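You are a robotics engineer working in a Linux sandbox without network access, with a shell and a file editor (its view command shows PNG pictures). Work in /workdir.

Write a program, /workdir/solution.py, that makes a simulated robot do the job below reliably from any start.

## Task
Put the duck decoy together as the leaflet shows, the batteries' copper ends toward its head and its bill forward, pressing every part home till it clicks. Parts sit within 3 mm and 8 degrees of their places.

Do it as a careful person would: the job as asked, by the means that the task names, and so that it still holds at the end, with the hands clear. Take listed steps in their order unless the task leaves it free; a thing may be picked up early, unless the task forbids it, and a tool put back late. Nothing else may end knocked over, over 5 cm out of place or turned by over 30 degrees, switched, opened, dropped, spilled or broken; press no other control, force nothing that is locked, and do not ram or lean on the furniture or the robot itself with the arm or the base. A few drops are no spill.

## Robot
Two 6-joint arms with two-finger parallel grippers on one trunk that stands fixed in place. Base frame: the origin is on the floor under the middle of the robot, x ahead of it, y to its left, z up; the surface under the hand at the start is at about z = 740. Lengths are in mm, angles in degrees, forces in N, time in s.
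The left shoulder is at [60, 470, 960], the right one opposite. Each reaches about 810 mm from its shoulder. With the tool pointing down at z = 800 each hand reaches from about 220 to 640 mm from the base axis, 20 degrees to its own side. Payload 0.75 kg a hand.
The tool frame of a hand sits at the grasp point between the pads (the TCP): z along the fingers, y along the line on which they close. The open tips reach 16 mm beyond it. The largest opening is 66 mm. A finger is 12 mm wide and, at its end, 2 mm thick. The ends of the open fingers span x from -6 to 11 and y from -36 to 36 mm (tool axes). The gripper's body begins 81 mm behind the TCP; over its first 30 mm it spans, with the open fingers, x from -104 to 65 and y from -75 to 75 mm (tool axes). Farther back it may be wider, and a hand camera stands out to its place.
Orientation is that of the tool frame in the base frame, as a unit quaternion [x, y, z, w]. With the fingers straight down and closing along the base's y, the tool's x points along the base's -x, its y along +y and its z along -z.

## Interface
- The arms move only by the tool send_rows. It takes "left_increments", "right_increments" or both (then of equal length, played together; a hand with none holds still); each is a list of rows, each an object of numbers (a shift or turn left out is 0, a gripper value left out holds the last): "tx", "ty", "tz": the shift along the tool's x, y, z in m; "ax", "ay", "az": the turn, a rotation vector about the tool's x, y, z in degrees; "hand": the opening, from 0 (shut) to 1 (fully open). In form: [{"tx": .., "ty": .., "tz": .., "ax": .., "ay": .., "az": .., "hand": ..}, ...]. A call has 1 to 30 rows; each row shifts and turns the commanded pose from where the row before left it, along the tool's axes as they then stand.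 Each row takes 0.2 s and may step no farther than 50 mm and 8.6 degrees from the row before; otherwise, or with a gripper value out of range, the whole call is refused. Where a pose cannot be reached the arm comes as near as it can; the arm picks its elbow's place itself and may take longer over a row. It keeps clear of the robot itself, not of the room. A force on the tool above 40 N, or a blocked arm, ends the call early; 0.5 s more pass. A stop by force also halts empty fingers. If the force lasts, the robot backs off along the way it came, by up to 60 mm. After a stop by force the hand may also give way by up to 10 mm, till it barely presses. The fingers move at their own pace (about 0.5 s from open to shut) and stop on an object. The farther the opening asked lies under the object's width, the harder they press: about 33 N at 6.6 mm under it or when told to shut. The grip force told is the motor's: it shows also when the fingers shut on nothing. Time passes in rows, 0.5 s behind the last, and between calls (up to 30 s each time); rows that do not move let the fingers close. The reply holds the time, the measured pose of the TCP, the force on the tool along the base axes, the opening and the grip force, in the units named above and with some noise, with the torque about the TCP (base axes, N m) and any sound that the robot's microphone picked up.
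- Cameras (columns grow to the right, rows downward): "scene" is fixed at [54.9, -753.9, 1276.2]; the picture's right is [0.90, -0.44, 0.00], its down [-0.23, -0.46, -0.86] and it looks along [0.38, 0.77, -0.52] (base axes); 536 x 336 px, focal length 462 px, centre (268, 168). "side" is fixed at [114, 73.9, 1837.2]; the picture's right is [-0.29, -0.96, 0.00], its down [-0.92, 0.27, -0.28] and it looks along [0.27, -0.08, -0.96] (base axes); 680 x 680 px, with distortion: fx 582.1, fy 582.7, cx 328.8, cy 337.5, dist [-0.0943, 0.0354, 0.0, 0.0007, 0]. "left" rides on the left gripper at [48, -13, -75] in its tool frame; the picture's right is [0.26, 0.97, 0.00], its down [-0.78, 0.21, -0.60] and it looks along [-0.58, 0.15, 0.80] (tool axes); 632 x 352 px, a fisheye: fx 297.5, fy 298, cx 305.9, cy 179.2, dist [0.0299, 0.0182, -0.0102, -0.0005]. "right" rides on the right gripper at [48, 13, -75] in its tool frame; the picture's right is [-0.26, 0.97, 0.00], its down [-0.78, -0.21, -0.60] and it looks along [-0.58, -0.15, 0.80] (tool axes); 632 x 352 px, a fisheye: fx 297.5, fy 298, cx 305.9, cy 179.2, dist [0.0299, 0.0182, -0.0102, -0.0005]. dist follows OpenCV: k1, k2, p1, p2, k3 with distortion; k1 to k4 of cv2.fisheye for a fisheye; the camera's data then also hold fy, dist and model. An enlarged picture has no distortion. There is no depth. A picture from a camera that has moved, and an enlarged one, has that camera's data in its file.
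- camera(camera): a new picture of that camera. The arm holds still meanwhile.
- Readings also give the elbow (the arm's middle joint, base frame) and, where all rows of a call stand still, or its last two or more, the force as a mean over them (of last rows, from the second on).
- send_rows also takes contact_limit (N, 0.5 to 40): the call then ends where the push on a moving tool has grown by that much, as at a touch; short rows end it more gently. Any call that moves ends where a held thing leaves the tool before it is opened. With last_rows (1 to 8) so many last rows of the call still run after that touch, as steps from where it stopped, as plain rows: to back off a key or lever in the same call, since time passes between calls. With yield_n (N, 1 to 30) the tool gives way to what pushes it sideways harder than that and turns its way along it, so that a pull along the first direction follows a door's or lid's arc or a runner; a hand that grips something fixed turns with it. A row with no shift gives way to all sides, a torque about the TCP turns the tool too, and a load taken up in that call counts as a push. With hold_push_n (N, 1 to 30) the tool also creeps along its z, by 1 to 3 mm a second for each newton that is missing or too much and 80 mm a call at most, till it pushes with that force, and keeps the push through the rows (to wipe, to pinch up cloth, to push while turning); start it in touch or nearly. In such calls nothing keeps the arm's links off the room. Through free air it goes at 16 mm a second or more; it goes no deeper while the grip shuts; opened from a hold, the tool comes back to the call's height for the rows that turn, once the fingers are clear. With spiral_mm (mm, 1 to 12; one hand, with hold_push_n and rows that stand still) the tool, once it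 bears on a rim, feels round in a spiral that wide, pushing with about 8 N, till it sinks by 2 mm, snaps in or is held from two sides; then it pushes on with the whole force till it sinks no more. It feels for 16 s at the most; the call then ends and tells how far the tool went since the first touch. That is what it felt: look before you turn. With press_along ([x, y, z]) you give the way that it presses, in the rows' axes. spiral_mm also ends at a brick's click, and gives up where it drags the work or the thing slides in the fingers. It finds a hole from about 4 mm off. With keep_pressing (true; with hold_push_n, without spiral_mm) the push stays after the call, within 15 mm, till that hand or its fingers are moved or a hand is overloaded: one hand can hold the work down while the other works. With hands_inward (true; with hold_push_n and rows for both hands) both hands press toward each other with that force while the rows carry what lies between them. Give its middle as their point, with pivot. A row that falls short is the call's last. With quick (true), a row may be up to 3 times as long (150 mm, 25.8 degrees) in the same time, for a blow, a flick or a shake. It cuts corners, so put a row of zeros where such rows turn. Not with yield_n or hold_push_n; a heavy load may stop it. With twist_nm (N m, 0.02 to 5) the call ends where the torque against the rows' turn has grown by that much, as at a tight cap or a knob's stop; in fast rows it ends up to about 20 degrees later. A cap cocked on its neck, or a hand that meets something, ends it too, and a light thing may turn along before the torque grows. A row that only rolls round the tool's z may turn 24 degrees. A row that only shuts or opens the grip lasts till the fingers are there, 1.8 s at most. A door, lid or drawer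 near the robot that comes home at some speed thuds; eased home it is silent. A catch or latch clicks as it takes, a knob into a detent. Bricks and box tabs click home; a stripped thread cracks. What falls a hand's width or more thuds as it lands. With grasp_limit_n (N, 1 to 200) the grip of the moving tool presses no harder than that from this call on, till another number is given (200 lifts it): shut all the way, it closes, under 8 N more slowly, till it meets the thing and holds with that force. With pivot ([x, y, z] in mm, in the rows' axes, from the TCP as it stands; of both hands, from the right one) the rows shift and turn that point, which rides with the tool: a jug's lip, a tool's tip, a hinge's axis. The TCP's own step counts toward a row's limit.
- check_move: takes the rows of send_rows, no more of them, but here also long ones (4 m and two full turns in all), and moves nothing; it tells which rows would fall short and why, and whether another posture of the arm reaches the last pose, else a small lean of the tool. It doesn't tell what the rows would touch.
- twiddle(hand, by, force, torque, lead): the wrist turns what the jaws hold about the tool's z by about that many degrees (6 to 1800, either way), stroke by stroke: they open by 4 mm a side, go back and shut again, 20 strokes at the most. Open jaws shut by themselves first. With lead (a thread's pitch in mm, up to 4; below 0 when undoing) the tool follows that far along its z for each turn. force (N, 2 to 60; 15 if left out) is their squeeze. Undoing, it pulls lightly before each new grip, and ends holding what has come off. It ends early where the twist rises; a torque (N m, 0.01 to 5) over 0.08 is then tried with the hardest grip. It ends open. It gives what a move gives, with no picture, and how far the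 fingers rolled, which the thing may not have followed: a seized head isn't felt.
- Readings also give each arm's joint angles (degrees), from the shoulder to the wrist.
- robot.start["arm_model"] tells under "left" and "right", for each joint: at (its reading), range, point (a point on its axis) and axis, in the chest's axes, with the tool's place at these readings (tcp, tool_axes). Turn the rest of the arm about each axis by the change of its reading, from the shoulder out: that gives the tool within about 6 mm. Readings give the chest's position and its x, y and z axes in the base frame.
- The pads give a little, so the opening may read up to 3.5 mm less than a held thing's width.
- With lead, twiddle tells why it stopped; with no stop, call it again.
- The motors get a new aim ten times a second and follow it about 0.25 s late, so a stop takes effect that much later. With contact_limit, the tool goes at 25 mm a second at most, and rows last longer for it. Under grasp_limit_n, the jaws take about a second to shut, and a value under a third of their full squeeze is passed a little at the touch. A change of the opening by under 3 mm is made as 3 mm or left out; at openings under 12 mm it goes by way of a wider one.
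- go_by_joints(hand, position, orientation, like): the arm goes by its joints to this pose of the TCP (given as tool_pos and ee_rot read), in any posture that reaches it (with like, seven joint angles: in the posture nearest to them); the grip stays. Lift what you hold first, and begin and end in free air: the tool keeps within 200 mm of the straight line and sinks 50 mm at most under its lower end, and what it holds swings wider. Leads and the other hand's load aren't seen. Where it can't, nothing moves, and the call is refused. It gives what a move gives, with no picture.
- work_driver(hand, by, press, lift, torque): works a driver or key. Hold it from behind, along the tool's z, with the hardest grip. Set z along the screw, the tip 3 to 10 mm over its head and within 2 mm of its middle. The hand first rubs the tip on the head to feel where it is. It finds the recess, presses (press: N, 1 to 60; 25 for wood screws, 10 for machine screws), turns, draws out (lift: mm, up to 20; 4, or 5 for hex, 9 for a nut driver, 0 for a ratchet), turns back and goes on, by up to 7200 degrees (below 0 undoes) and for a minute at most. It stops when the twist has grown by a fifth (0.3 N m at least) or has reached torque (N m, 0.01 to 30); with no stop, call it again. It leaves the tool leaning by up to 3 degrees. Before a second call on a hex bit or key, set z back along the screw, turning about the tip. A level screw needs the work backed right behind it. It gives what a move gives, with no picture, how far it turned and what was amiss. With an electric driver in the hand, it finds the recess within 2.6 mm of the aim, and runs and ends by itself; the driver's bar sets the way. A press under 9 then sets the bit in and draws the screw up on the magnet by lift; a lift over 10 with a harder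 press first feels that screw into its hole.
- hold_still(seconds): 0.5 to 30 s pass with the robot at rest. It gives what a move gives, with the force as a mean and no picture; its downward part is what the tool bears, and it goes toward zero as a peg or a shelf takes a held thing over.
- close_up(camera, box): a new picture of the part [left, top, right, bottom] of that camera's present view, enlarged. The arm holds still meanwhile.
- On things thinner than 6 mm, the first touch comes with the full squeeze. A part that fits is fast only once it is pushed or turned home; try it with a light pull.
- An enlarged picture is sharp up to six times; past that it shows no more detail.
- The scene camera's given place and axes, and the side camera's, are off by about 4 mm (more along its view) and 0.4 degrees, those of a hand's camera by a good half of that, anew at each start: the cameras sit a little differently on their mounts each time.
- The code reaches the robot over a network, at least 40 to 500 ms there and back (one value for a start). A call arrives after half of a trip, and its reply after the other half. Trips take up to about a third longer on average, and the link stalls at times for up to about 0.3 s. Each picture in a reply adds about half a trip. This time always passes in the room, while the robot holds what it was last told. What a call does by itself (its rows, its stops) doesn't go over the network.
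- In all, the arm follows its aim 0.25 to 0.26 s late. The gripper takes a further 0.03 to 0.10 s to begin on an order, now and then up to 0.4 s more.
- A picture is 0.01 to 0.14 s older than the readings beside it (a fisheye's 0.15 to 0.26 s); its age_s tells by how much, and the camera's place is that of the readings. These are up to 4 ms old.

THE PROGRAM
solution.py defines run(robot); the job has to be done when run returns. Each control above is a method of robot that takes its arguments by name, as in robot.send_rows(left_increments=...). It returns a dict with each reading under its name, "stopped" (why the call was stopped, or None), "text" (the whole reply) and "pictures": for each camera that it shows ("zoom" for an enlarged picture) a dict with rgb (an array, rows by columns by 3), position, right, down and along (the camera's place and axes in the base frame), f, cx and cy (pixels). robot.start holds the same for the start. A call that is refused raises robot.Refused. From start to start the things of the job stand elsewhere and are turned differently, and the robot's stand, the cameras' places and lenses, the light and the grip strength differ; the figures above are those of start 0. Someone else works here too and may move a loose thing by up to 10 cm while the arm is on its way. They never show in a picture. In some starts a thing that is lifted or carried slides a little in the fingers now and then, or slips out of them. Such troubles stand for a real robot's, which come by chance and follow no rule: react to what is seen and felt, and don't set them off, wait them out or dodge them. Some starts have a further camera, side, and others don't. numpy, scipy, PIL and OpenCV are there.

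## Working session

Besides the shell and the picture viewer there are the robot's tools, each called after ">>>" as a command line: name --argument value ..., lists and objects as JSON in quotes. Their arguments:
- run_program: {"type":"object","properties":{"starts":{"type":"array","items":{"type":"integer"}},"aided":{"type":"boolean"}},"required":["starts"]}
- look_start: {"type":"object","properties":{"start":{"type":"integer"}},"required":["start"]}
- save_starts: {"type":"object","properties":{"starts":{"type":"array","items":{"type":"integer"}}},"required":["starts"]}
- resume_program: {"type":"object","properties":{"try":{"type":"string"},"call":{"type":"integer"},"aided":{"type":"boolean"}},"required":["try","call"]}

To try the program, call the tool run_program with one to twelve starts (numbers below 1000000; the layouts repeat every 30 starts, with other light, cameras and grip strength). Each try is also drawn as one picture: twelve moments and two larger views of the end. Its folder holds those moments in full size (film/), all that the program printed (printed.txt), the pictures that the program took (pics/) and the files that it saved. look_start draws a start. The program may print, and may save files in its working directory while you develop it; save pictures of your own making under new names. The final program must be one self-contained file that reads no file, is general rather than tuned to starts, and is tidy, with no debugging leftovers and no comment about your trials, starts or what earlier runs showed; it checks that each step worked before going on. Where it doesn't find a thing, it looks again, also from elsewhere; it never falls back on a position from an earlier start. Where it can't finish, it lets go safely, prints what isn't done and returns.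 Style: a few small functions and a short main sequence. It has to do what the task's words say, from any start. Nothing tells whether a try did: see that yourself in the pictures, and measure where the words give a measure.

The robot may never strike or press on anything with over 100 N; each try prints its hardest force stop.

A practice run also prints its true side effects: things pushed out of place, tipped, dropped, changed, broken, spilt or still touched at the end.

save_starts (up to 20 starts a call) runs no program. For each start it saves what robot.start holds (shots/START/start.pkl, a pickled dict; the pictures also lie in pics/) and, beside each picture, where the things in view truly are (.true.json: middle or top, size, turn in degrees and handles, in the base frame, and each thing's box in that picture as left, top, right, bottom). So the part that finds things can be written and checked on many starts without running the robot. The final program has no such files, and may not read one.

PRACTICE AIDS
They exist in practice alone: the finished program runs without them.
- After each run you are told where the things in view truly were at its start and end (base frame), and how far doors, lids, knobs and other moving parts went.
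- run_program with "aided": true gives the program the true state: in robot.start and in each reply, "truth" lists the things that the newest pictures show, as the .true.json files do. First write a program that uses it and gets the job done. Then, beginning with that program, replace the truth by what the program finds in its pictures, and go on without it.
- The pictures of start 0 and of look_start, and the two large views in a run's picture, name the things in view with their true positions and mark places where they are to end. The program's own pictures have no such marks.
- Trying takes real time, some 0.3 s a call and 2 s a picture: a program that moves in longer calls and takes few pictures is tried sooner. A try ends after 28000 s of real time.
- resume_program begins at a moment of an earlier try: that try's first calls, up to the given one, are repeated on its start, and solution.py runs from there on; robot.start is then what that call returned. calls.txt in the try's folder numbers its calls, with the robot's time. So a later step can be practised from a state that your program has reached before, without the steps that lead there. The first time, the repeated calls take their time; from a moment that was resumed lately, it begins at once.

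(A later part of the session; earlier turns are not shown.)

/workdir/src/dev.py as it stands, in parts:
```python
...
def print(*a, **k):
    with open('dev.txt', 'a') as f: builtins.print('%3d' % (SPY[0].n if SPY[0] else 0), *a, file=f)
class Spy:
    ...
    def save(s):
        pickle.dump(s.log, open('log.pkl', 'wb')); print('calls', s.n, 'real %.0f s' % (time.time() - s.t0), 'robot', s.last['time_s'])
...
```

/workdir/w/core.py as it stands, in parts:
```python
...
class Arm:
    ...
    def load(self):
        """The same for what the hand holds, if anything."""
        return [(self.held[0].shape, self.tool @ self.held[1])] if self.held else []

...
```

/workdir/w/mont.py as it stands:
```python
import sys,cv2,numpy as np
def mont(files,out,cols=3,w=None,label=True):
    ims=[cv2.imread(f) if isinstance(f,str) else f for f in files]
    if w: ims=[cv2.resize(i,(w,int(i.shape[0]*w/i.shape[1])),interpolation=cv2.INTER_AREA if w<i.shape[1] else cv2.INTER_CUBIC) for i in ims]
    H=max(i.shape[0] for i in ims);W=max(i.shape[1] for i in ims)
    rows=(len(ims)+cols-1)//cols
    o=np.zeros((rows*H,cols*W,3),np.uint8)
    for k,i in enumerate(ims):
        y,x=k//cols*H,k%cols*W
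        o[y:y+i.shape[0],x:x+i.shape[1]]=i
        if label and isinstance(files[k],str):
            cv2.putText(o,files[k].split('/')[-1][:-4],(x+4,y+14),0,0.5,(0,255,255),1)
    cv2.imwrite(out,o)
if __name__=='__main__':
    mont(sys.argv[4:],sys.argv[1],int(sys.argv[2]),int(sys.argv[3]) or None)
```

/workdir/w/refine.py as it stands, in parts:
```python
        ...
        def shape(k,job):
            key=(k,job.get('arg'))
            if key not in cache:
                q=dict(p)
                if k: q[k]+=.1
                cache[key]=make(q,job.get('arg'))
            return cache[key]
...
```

```bash
cd /workdir && grep -n -i "wing" solution.py | head -70; ls w | head -100; ls *.png *.md 2>/dev/null; find . -iname "*leaf*" | head
```

```text
1:"""Assembles the duck decoy: batteries, receiver, hatch, head and wings, in the leaflet's order.
310:            swing = shift(*view.eye) @ turn(*np.degrees(np.cross(was, now))) @ shift(*-view.eye)
311:            move = shift(*(now / now[2] - was / was[2]) * (middle - view.eye)[2]) if level else swing
414:def wing_shape():
423:DUCK, HEAD, HATCH, WING = duck_shape(), head_shape(), hatch_shape(), wing_shape()
431:# To keep clear of, in the duck's frame: the receiver's socket, the block, the wings' pads, the wall, the neighbours.
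447:SWING = np.array([6, 4, 6, 10, 10, 10])  # what the joints can follow in one row
575:        n, excess = int(np.max(np.abs(aim - self.aim) / SWING)) + 1, 2
942:def wing(side):
943:    """The leaflet shows the left wing (side 1) brown side up, and the right one white side up."""
949:    return Part("wing", WING, PAPER, holds, [turn(), turn(y=180)], seat, side=side)
1253:    def showing_through(T):
1258:                and showing_through(match.pose) < 5):
1292:def swings(tool, grip):
1293:    """The poses that a held part takes as it swings between the pads."""
1309:    guesses = [T] + search(part.shape, view, swings(arm.tool, grip), 12)
1425:    swung = fits(shape, views, search(shape, views[0], swings(own.tool, arm.held[1]), 12), [4] * 6, NEAR)
1520:    if (thread if part.shape is WING else sink)(arm, place) and not arm.clicked:
1656:    return [battery(41.4, .08), battery(-11.5), receiver(), hatch(), head(), wing(1), wing(-1)]
A.txt
B.txt
a.png
b.png
ba.py
ba1.pkl
base0.py
bc.py
c1.py
c2.py
c3.py
c4.py
c5.py
cam0.py
cl.py
core.pkl
core.png
core.py
coreA.pkl
coreA.png
coreA.py
coreB.pkl
coreB.png
coreB.py
cp.png
cp.py
cr2.py
creep.py
duckm.py
duckp.pkl
dv.py
e1.py
e10.py
e11.py
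e12.py
e13.py
e14.py
e15.py
e16.py
e17.py
e18.py
e19.py
e2.py
e20.py
e21.py
e22.py
e23.py
e24.py
e25.py
e26.py
e27.py
e3.py
e4.py
e5.py
e50.py
e51.py
e52.py
e53.py
e6.py
e7.py
e8.py
e9.py
ed.py
f12.png
f2.png
f4.png
f7.png
final_046.py
final_053.py
fing.py
grid.py
gs.py
headp.pkl
hm.py
ho.py
hp.py
hy.py
ins.py
jm.py
jm2.py
kin0.py
kin1.py
l1.txt
l2.txt
lay.py
lg.sh
lib0.py
mont.py
mp.py
off.py
plot.py
pops.py
pr.py
rec.pkl
rect.py
ref2.py
refine.py
rw.py
scene0.png
scene12.png
```

```bash
cd /workdir && sed -n 1,60p solution.py
```

```text
"""Assembles the duck decoy: batteries, receiver, hatch, head and wings, in the leaflet's order.

Things are found by fitting the edges of their shapes to the hand cameras' pictures. The duck, which is screwed down,
shows each arm's errors. A planner picks grasps, and changes of hand, that bring a part to its seat the right way
round; a part counts as fitted once it has been heard to click. After any trouble it is looked at and planned anew.

Lengths are in mm and angles in degrees. A pose is a 4 x 4 matrix, in the base frame unless it says otherwise.
"""
import re
from collections import namedtuple
from contextlib import suppress
from functools import lru_cache
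from itertools import product
from operator import attrgetter

import cv2
import numpy as np
from scipy.linalg import eigvalsh
from scipy.ndimage import gaussian_filter, gaussian_filter1d
from scipy.optimize import least_squares
from scipy.sparse.csgraph import csgraph_from_dense, dijkstra
from scipy.spatial import ConvexHull
from scipy.spatial.transform import Rotation


class Trouble(Exception):
    """A step did not work, and may be tried again."""


class GiveUp(Exception):
    """The job cannot go on."""


# ---------------------------------------------------------------- poses

UP = np.array([0, 0, 1.])


def pose(R=np.eye(3), p=(0, 0, 0)):
    T = np.eye(4)
    T[:3, :3], T[:3, 3] = R, p
    return T


def shift(x=0., y=0., z=0.):
    return pose(p=(x, y, z))


def turn(x=0., y=0., z=0.):
    return pose(cv2.Rodrigues(np.radians([x, y, z], dtype=float))[0])


def inv(T):
    return pose(T[:3, :3].T, -T[:3, :3].T @ T[:3, 3])


def carry(T, points):
    return np.asarray(points, float) @ T[:3, :3].T + T[:3, 3]
```

```bash
cd /workdir && ls runs/054_start175/film runs/054_start175/pics | head -40; ls runs | head -12; ls runs/001*/pics 2>/dev/null | head -40; ls w | sed -n 100,200p | tr '\n' ' '
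```

```text
runs/054_start175/film:
00_0s.png
01_50s.png
02_106s.png
03_151s.png
04_260s.png
05_409s.png
06_639s.png
07_852s.png
08_1056s.png
09_1236s.png
10_1526s.png
11_1861s.png

runs/054_start175/pics:
000_left.json
000_left.png
000_right.json
000_right.png
000_scene.json
000_scene.png
000_side.json
000_side.png
002_right.json
002_right.png
004_left.json
004_left.png
011_zoom.json
011_zoom.png
017_zoom.json
017_zoom.png
021_zoom.json
021_zoom.png
026_zoom.json
026_zoom.png
032_zoom.json
032_zoom.png
037_zoom.json
037_zoom.png
041_zoom.json
003_start4
004_start4
005_start4
006_start2
006_start4
006_start7
007_start7
008_start4
009_start4
010_start12
010_start2
010_start4
scene12.png scene24.png side0.png side12.png side18.png side24.png side6.png sl2.py slips.py sm.py sm.txt st1.py sv.py t1.pkl t1.py t10.py t11.py t12.py t13.py t14.py t15.py t16.py t2.pkl t2.py t20.py t21.py t22.py t3.pkl t3.py t30.py t31.py t32.py t33.py t34.py t35.py t36.py t4.py t40.py t41.py t42.pkl t42.py t43.py t5.py t50.py t50a.txt t50b.txt t51.py t52.py t53.py t6.py t7.py t8.py t9.py tmp.py tw.py vis0.py wf.py why.py wing.py wp.py 
```

```bash
cd /workdir && ls runs/003_start4 runs/003_start4/pics | head -40; python3 - <<'E'
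from PIL import Image
import glob
ims=[]
for s in range(170,176):
    f=sorted(glob.glob(f'/workdir/runs/054_start{s}/film/*.png'))[-1]
    im=Image.open(f).convert('RGB'); print(f, im.size); ims.append(im)
w,h=ims[0].size
M=Image.new('RGB',(3*w,2*h))
for i,im in enumerate(ims): M.paste(im.resize((w,h)),((i%3)*w,(i//3)*h))
M.thumbnail((1700,1200)); M.save('/workdir/w/a.png')
E
```

```text
runs/003_start4:
pics

runs/003_start4/pics:
000_left.json
000_left.png
000_right.json
000_right.png
000_scene.json
000_scene.png
000_side.json
000_side.png
/workdir/runs/054_start170/film/11_1116s.png (640, 400)
/workdir/runs/054_start171/film/11_1295s.png (640, 400)
/workdir/runs/054_start172/film/11_1324s.png (640, 400)
/workdir/runs/054_start173/film/11_1331s.png (640, 400)
/workdir/runs/054_start174/film/11_1170s.png (640, 400)
/workdir/runs/054_start175/film/11_1861s.png (640, 400)
```

View /workdir/w/a.png

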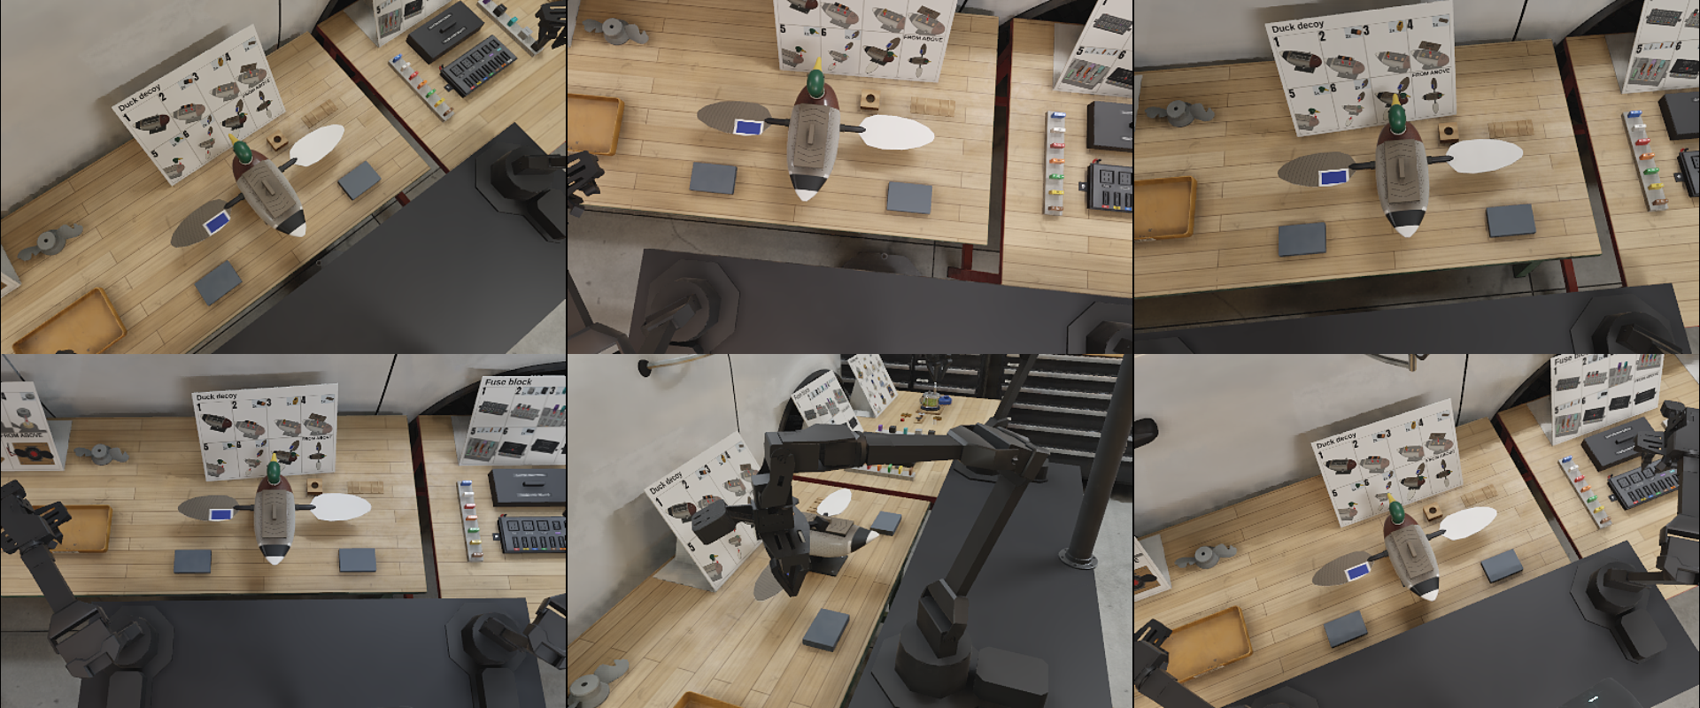

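```bash
cd /workdir && python3 - <<'E'
from PIL import Image
import glob, json, numpy as np, os
# pictures that look at the leaflet most closely
best=[]
for run,(lx,ly) in {'054_start172':(750,4),'054_start175':(668,-58)}.items():
    for f in glob.glob(f'runs/{run}/pics/*.json'):
        d=json.load(open(f))
        try:
            p=np.array(d['position']);R=np.array([d['right'],d['down'],d['along']]);
        except Exception as e:
            continue
        for nm,P in (('lower right',np.array([lx-20,ly-70,810])),):
            v=R@(P-p)
            if v[2]<50: continue
            im=Image.open(f[:-5]+'.png');W,H=im.size
            u=d['f']*v[:2]/v[2]+[d['cx'],d['cy']]
            if 60<u[0]<W-60 and 60<u[1]<H-60: best.append((d['f']/v[2]*max(0.05,np.array(d['along'])[0]),f,u.round()))
best.sort(key=lambda t:-t[0])
for b in best[:8]: print(b)
ims=[Image.open(b[1][:-5]+'.png').convert('RGB') for b in best[:4]]
M=Image.new('RGB',(1600,1100))
for i,im in enumerate(ims):
    im.thumbnail((800,550)); M.paste(im,((i%2)*800,(i//2)*550))
M.save('w/b.png')
E
ls runs/054_start174/pics | grep png | tail -8
```

```text
(np.float64(1.2524406202243223), 'runs/054_start175/pics/276_zoom.json', array([148., 272.]))
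(np.float64(1.1946846646106717), 'runs/054_start175/pics/063_zoom.json', array([ 82., 344.]))
(np.float64(1.028033877739596), 'runs/054_start175/pics/773_zoom.json', array([447., 178.]))
(np.float64(0.9877136576394491), 'runs/054_start175/pics/532_zoom.json', array([536., 337.]))
(np.float64(0.9723389065902105), 'runs/054_start175/pics/762_zoom.json', array([450., 237.]))
(np.float64(0.8786583235601267), 'runs/054_start175/pics/426_zoom.json', array([416., 216.]))
(np.float64(0.7908742046380499), 'runs/054_start175/pics/053_zoom.json', array([ 88., 190.]))
(np.float64(0.7890856805673767), 'runs/054_start172/pics/587_zoom.json', array([ 69., 358.]))
539_zoom.png
544_zoom.png
553_zoom.png
560_zoom.png
565_zoom.png
575_zoom.png
583_zoom.png
586_zoom.png
```

View /workdir/w/b.png

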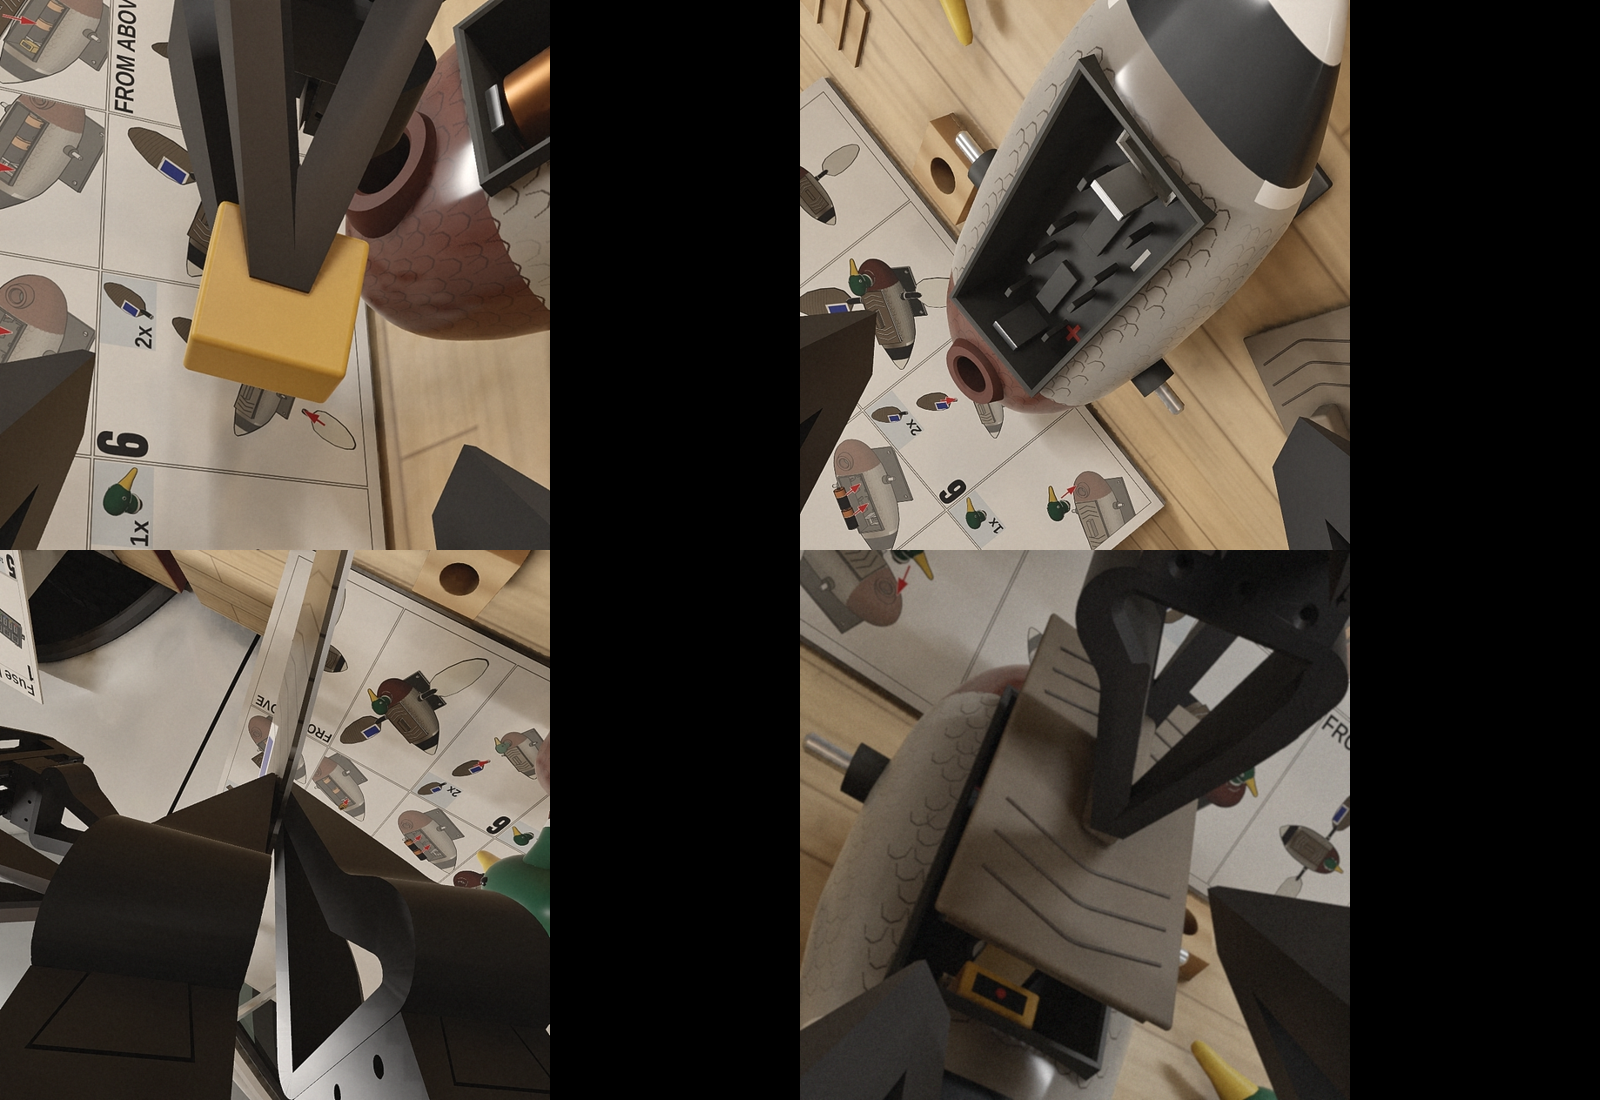

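```bash
cd /workdir && sed -n 385,424p solution.py; sed -n 895,952p solution.py; python3 - <<'E'
from PIL import Image
import glob, json, numpy as np, cv2
# the hatch from above, rectified, in tries where it ended at 0 and at 180 degrees
out=[]
for run,(x,y) in {'054_start171':(473,245),'054_start172':(473,-55),'054_start174':(423,95),'054_start173':(423,95)}.items():
    fs=sorted(glob.glob(f'runs/{run}/pics/*_zoom.json'))[-28:]
    c=[]
    for f in fs:
        d=json.load(open(f));p=np.array(d['position']);R=np.array([d['right'],d['down'],d['along']])
        P=np.array([[x+a,y+b,868] for a,b in((85,55),(85,-55),(-85,-55),(-85,55))]);v=(P-p)@R.T
        if v[:,2].min()<40: continue
        u=d['f']*v[:,:2]/v[:,2:]+[d['cx'],d['cy']]
        im=np.array(Image.open(f[:-5]+'.png').convert('RGB'));H,W=im.shape[:2]
        if u.min()<-40 or (u[:,0]>W+40).any() or (u[:,1]>H+40).any(): continue
        c.append((cv2.contourArea(u.astype('f4')),f,cv2.warpPerspective(im,cv2.getPerspectiveTransform(u.astype('f4'),np.float32([[0,0],[330,0],[330,510],[0,510]])),(330,510))))
    c.sort(key=lambda t:-t[0]); print(run,[t[1][-13:] for t in c[:2]])
    col=[t[2] for t in c[:2]]+[np.zeros((510,330,3),'u1')]*2
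    out.append(np.vstack(col[:2]))
Image.fromarray(np.hstack(out)).save('w/b.png')
E
```

```text
             (rect((-41.9, -37.9), (-9, 9), -7), LIGHT), (rect((-66.7, -46.9), (-15.9, 15.9), -23.6), LIGHT),
             (rect((-19, -4.6), (19.8, 22.6), -33.3), LIGHT), (rect((-27.6, 3.9), (-5.7, 5.7), -30), LIGHT),
             (rect((24.3, 55.9), (-5.7, 5.7), -30), LIGHT), (rect((47.8, 62.2), (19.8, 22.6), -33.3), RED),
             (rect((53.6, 56.4), (14, 28.4), -33.3), RED)]
    lines += [(rect((-58, -55.6), (y - .8, y + .8), -33.1), LIGHT) for y in (-7.5, -2.5, 2.5, 7.5)]
    return Shape(solids, lines)


def head_shape():
    """From the middle of the collar's underside, x toward the bill."""
    ball = np.vstack([ring(0, (np.sin(a), 0, 0), np.cos(a), n=24) for a in np.radians(range(-84, 85, 12))])
    bill = [ring(0, (26, 0, 39.4), 12.3, 11.1), ring(0, (70.8, 0, 28.1), 4.4, 3.9), ring(0, (73.8, 0, 27.6), 2.1)]
    return Shape([Solid(ball * [31.1, 20.6, 22.6] + [6.4, 0, 40.2], GLOSSY_GREEN), Solid(np.vstack(bill), YELLOW),
                  Solid(np.r_[ring(2, (0, 0, 5), 17.5), ring(2, (0, 0, 32), 14.1)], GLOSSY_GREEN),
                  Solid(rod(2, (0, 0, 0), (0, 5), 18.3), LIGHT),
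                  Solid(np.r_[rod(2, (0, 0, 0), (-14, 0), 10.9), ring(2, (0, 0, -16), 8.9)], DARK)],
                 [(ring(1, (18, y, 47), 3), DARK) for y in (-18.2, 18.2)])


def hatch_shape():
    """From the middle of the plate's underside."""
    chevron = np.array([(-.8, 28, 3.7), (8.1, 0, 3.7), (-.8, -28, 3.7), (.8, -28, 3.7), (9.7, 0, 3.7), (.8, 28, 3.7)])
    return Shape([Solid(box((-75, 75), (-35, 35), (0, 2.9))), Solid(box((-70, 70), (-30, 30), (-7, 0))),
                  Solid(box((-23.5, 23.5), (-6, 6), (3, 18)))],
                 [(rect((-75, 75), (-35, 35), 3), ANY), (rect((-23.4, 23.4), (-5.7, 5.7), 18.2), ANY),
                  (rect((-70, 70), (-30, 30), -7), ANY), (rect((-68, 68), (-28, 28), -7), DARK)]
                 + [((chevron + [x, 0, 0]) * [end, 1, 1], DARK) for x in (28, 42, 56) for end in (1, -1)])


def wing_shape():
    """From the hub's mouth, y toward the tip, z out of the brown side."""
    outline = [(8.4, 34), (29.4, 47), (40.4, 73), (41.4, 119), (35.4, 166), (21.4, 199), (7.4, 215), (-.6, 219),
               (-8.6, 217), (-14.6, 211), (-29.6, 184), (-39.6, 145), (-42.6, 95), (-36.6, 58), (-8.6, 34)]
    return Shape([Solid(np.r_[rod(1, (0, 0, 0), (0, 42.4), 7.8), ring(1, (0, 52, 0), 3)], DARK),
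                  Solid([(x, y, z) for x, y in outline for z in (-1.7, 1.5)], ANY)],
                 [(rect((-37.3, -8.8), (58.7, 115.7), 1.7), BLUE), (ring(1, (0, 0, 0), 4.35), DARK)])


DUCK, HEAD, HATCH, WING = duck_shape(), head_shape(), hatch_shape(), wing_shape()
BATTERY = Shape([Solid(np.r_[rod(0, (0, 0, 0), (-24.4, 7), 12.9), ring(0, (-25, 0, 0), 12.3)], MOSTLY_DARK),
                      for g in grasps([shift(z=top) @ turn(z=yaw) @ turn(x=lean)], 0, 0, risk=lean / 4)]
        rests = [T @ shift(*-shape.middle) for T in rests]
        self.rests = [shift(z=-carry(T, shape.points)[:, 2].min()) @ T for T in rests]
        self.side, self.place, self.lost_at, self.firm, self.home = side, None, None, True, False
        self.misses = self.misses_at_grasp = 0

    def forget(self, T):
        """Marks the part as one to be looked for, first round this pose."""
        self.place, self.lost_at = None, T[:3, 3]


def battery(x, slant=0.):
    """With a slant it comes down toward the contact ahead of it."""
    holds = grasps(FAN, 6, 26) + grasps([turn(z=90) @ F for F in FAN], 6, 50, False)
    holds += grasps([shift(x=18 * end) @ turn(y=pitch * end)
                     for end in (1, -1) for pitch in range(-45, 91, 15)], 5, 26, False)
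    seat = Place(shift(x, 0, -16.6), unit(np.array([-slant, 0, 1])), 24, 48)
    return Part("battery", BATTERY, DARK, holds, [np.eye(4)], seat,
                [turn(x=roll) for roll in (0, 180, 135, -135, 90, -90, 10, -10, 20, -20)], 12.9)


def receiver():
    holds = grasps([shift(z=z) @ turn(y=pitch) for z in (1, 5) for pitch in range(-135, 136, 15)], 2, 26)
    holds += grasps([turn(y=face) @ turn(z=90) @ F for face in (-90, 90) for F in FAN], 2, 25, False)
    holds += grasps([turn(z=90) @ turn(y=pitch) for pitch in range(0, 360, 45)], -2, 14, False)
    return Part("receiver", RECEIVER, YELLOW, holds, [turn(y=90), turn(), turn(x=90), turn(x=180)],
                Place(shift(-56.8, 0, -21.5), UP, 11, 52), [np.eye(4), turn(z=180)], 12.5)


def hatch():
    holds = [g for (yaw, width), F in product(((0, 12), (90, 47)), FAN)
             for g in grasps([shift(z=12) @ turn(z=yaw) @ F], 4.5, width, risk=20 * (1 - F[2, 2]))]
    holds += grasps([turn(y=180) @ shift(x, 0, 3.5) @ F for x in (-40, 0, 40) for F in FAN[1:-1]], 1, 60, False)
    return Part("hatch", HATCH, DARK, holds, [turn(), turn(x=153), turn(x=180)], Place(np.eye(4), UP, 7, 30),
                [np.eye(4), turn(z=180)], 18)


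def head():
    neck = [shift(z=9.5) @ turn(z=side * around) @ turn(y=90 - min(rise, (around - 80) * .8))
            for side in (1, -1) for around in (60, 75, 90, 100, 110, 120, 135, 150) for rise in (-40, -20, 0, 20, 40)]
    holds = grasps(np.unique(neck, axis=0), 6, 35) + grasps([shift(6, 0, 40) @ F for F in FAN], 10, 41, True, 2)
    holds += grasps([shift(z=9.5) @ turn(y=-90) @ F for F in FAN[1:-1]], 6, 35, True, 10)
    holds += grasps([shift(46, 0, 34.4) @ turn(y=14) @ turn(x=side * roll) @ F
                     for side in (1, -1) for roll in (70, 90, 110) for F in FAN], 6, 15, False, 10)
    return Part("head", HEAD, GREEN, holds, [turn(x=87), turn(x=-87)], Place(shift(107, 0, 1.8), UP, 16, 36), top=62.3)


def wing(side):
    """The leaflet shows the left wing (side 1) brown side up, and the right one white side up."""
    hub = [shift(y=19) @ turn(y=roll) @ turn(x=pitch) @ turn(z=90)
           for roll in range(0, 360, 15) for pitch in (-30, -15, 0, 15) if abs(roll % 180 - 90) > 20]
    blade = [shift(x, 100) @ turn(y=np.sign(x) * 90) @ turn(z=90) @ F for x in (-26, 26) for F in FAN]
    seat = Place(shift(37.2, side * 72.4, -41.8) @ turn(x=90 - side * 90), np.array([0, side, 0.]), 17, 36)
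    holds = grasps(hub, 9, 15) + grasps([F for F in hub if abs(F[2, 2]) > .9], 5, 15) + grasps(blade, 8, 4, False)
    return Part("wing", WING, PAPER, holds, [turn(), turn(y=180)], seat, side=side)


# ---------------------------------------------------------------- planning: which hand takes a part how
054_start171 ['390_zoom.json', '447_zoom.json']
054_start172 ['384_zoom.json', '515_zoom.json']
054_start174 ['439_zoom.json', '539_zoom.json']
054_start173 ['443_zoom.json', '516_zoom.json']
```

View /workdir/w/b.png

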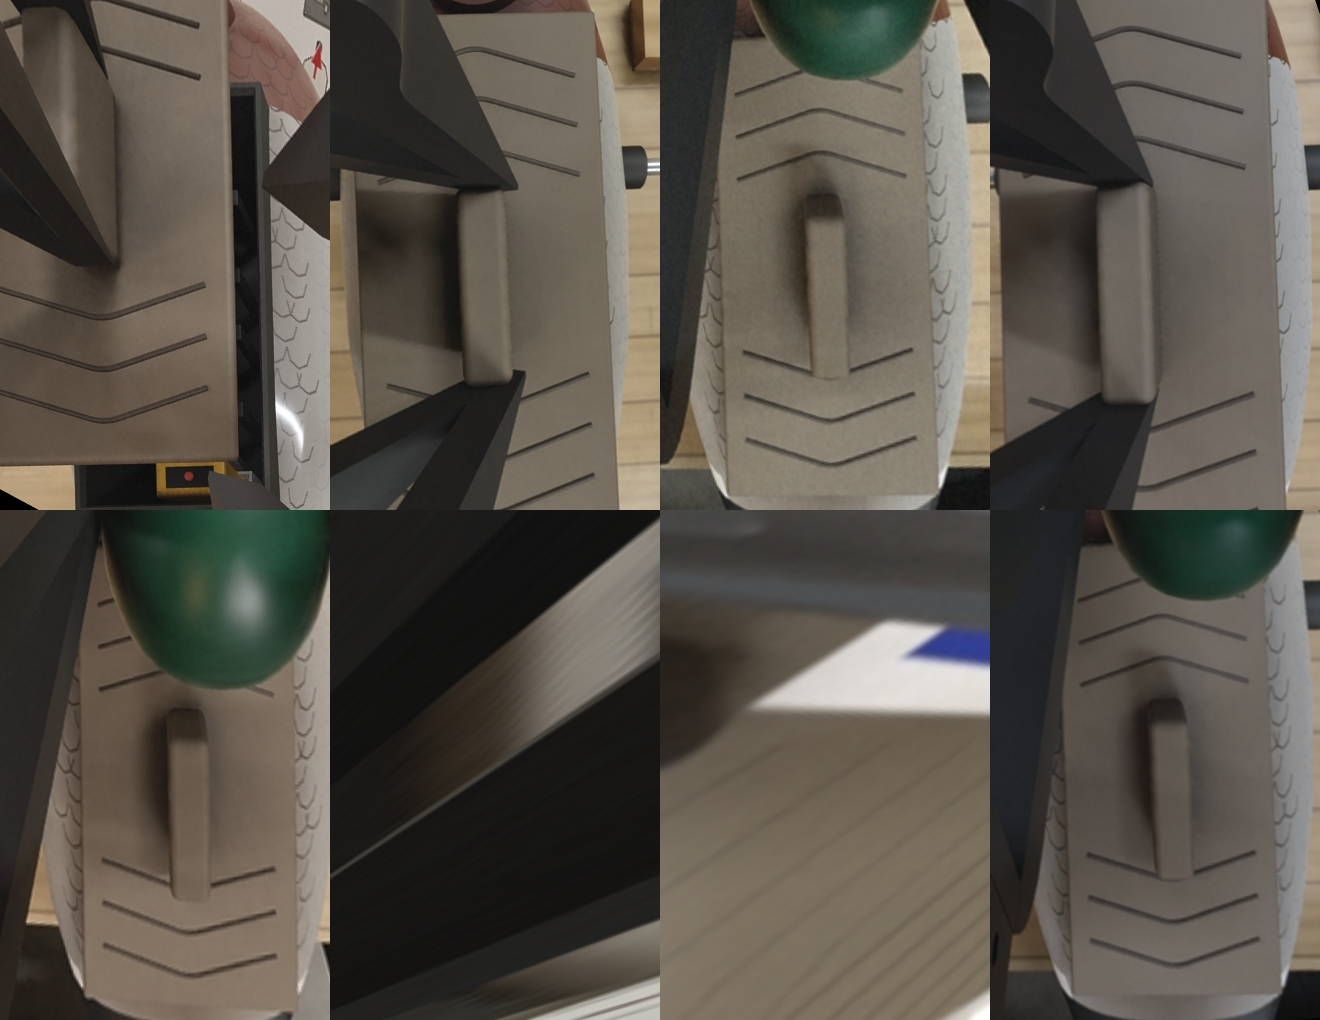

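```bash
cd /workdir && grep -n -B14 -A3 "is not where it should be\|is not as it was seen before\|no hand can take" solution.py | cut -c1-135; echo; grep -n "open(\|truth\|pickle\|imwrite\|\.save(" solution.py; cmp solution.py runs/054_start175/solution.py && cmp solution.py runs/053_start164/solution.py && echo same file
```

```text
1321-
1322-
1323-def reach_for(bench, part, arm, grasp, place):
1324-    """Brings the hand to the part by a last look at it, and gives the part's pose.
1325-
1326-    Shut fingers, which come to press on a part in its seat, go on even if the look does not make it out.
1327-    """
1328-    giver = bench.other(bench.use(arm))
1329-    arm.grip(grasp.width and opening(bench, part, arm, arm.joints(place.pose @ grasp.tool), grasp.width))
1330-    bench.travel(arm, arm.joints(place.pose @ grasp.tool @ shift(z=-BACK)))
1331-    seen = look_again(bench, arm, part, place)
1332-    if seen is None and grasp.width:
1333-        if part.place:
1334-            part.forget(place.pose)
1335:        raise Trouble(f"the {part.name} is not where it should be")
1336-    seen = place.pose if seen is None else seen
1337-    part.place, T = part.place and place._replace(pose=seen), seen @ grasp.tool
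1338-    if np.any(apart(T, place.pose @ grasp.tool) > [8, 12]) or arm.spare(T) < 0:
1339-        giver.held = giver.held and (part, inv(giver.tool) @ seen)
1340:        raise Trouble(f"the {part.name} is not as it was seen before")
1341-    arm.settle(T @ shift(z=-18), T[:3, 2], 1.5)
1342-    arm.straight(T, 9)
1343-    return seen
--
1593-    holder = next((arm for arm in bench.arms if arm.held), None)
1594-    if not (holder or part.place or find_again(bench, part)):
1595-        raise GiveUp(f"the {part.name} is not in sight")
1596-    hopeless = holder and part.misses > part.misses_at_grasp + 3
1597-    steps = not hopeless and (plan(bench, part) or plan(bench, part, 1) or part.misses and plan(bench, part, 3))
1598-    if steps:
1599-        if len(steps) == 1:
1600-            insert(bench, part, holder, steps[0].place)
1601-        else:
1602-            (hand_over if holder else take)(bench, part, *steps[0][1:])
1603-    elif holder:
1604-        set_down(bench, holder)
1605-    else:
1606-        part.forget(part.place.pose)
1607:        raise Trouble(f"no hand can take the {part.name} from where it seems to lie")
1608-
1609-
1610-def install(bench, part):

same file
```

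```bash
cd /workdir && cat w/mp.py; ls runs/054_start175/pics | grep zoom.png | tr '\n' ' ' | sed 's/_zoom.png//g'; echo; ls runs/053_start164/pics | grep zoom.png | tr '\n' ' ' | sed 's/_zoom.png//g'; python3 w/mp.py 8 210 054_start175 0 200
```

```text
import sys,cv2,glob
from mont import mont
cols,w,run=int(sys.argv[1]),int(sys.argv[2]),sys.argv[3]; a,b=int(sys.argv[4]),int(sys.argv[5]); ims=[]
for f in sorted(glob.glob(f'/workdir/runs/{run}/pics/*zoom.png')):
    n=int(f.split('/')[-1].split('_')[0])
    if a<=n<=b:
        im=cv2.imread(f); im=cv2.resize(im,(w,int(w*im.shape[0]/im.shape[1]))); cv2.putText(im,str(n),(4,14),0,.5,(0,255,255),1); ims.append(im)
mont(ims,'/workdir/w/a.png',cols)
011 017 021 026 032 037 041 045 053 059 063 069 073 076 082 085 091 097 100 104 108 112 115 120 125 128 134 140 145 151 156 159 163 169 175 178 200 205 211 214 239 245 250 255 264 272 276 286 295 299 305 310 319 326 331 339 348 352 363 369 373 382 390 395 404 412 417 426 434 438 446 454 458 467 474 478 502 505 510 517 522 525 532 555 564 569 574 583 590 594 603 611 614 619 639 660 665 669 672 691 698 703 707 714 718 727 735 740 750 757 762 773 780 784 796 806 811 820 828 833 844 852 855 
011 016 020 025 029 034 039 043 051 055 059 063 068 072 075 079 085 089 092 099 104 108 116 122 127 131 141 149 153 180 185 191 195 206 215 218 240 245 251 255 267 273 277 288 294 298 319 325 329 333 357 361 364 368 373 378 382 390 398 401 405 428 445 452 456 459 478 483 489 494 502 506 519 526 530 541 548 551 555 
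```

View /workdir/w/a.png

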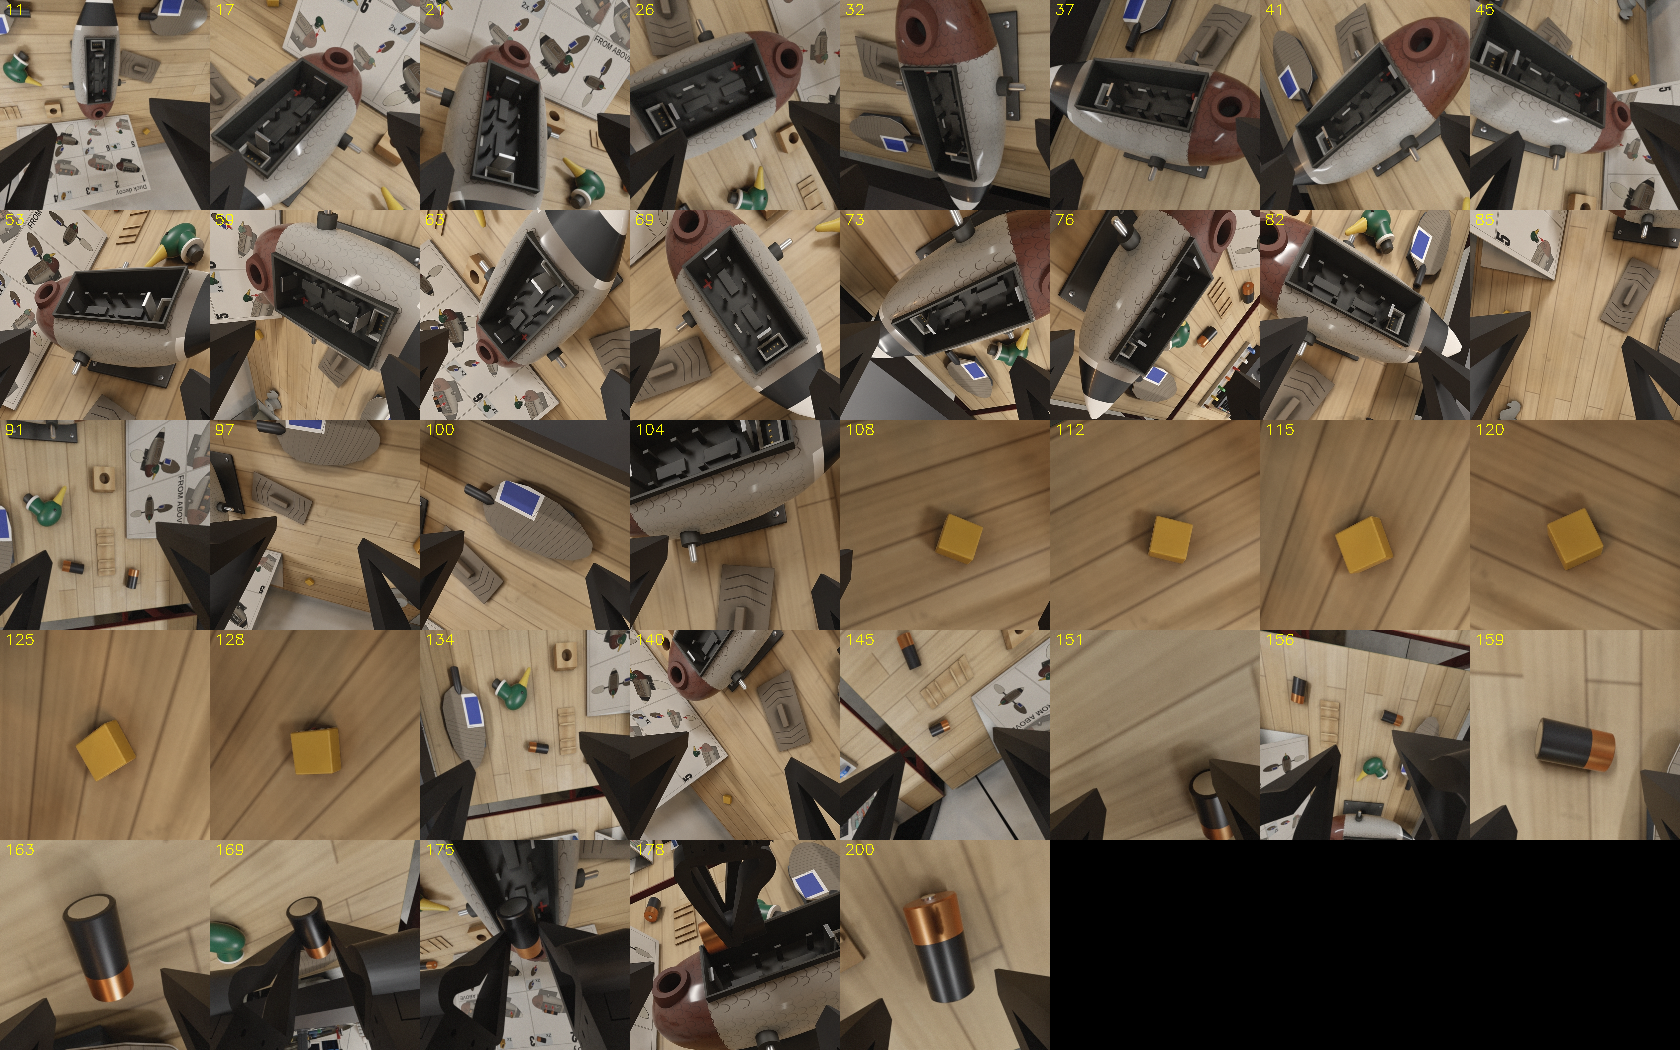

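```bash
cd /workdir && python3 w/mp.py 8 210 054_start175 239 535
```

```text
(no output)
```

View /workdir/w/a.png

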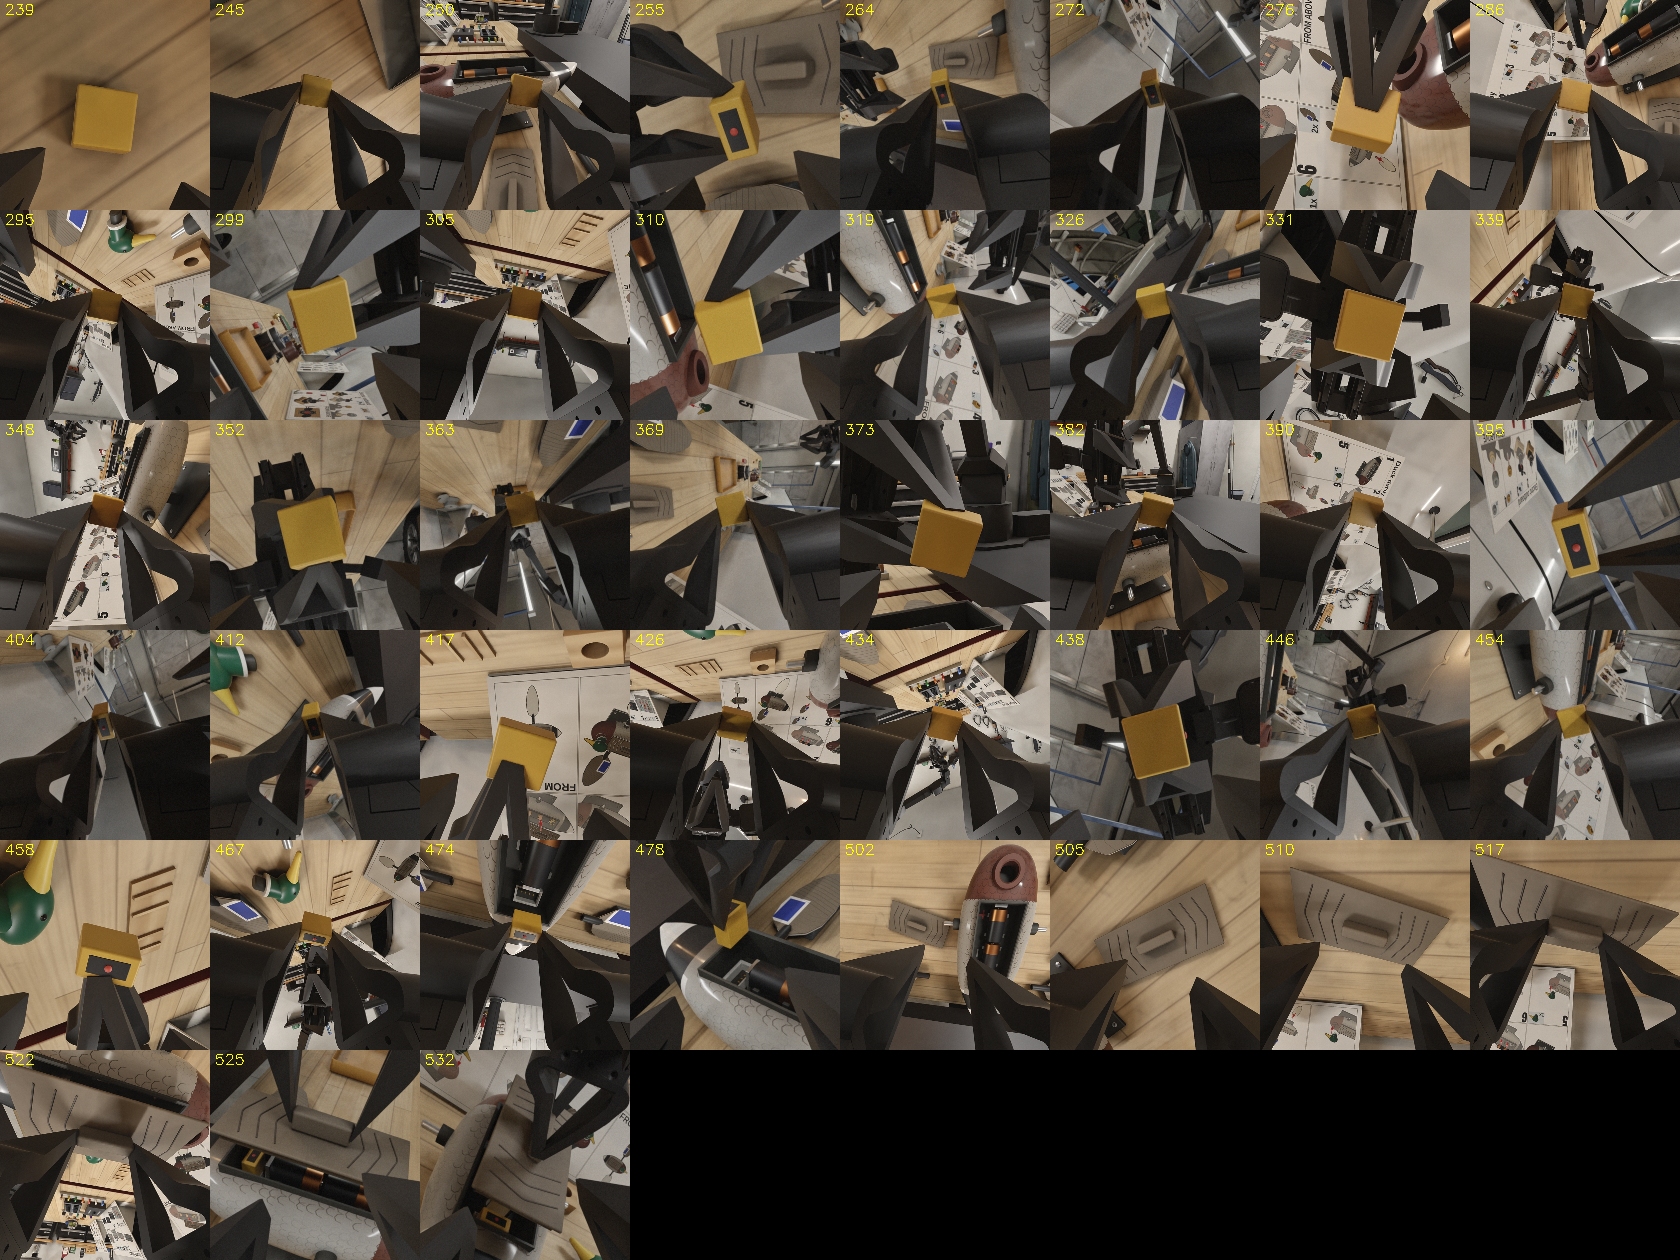

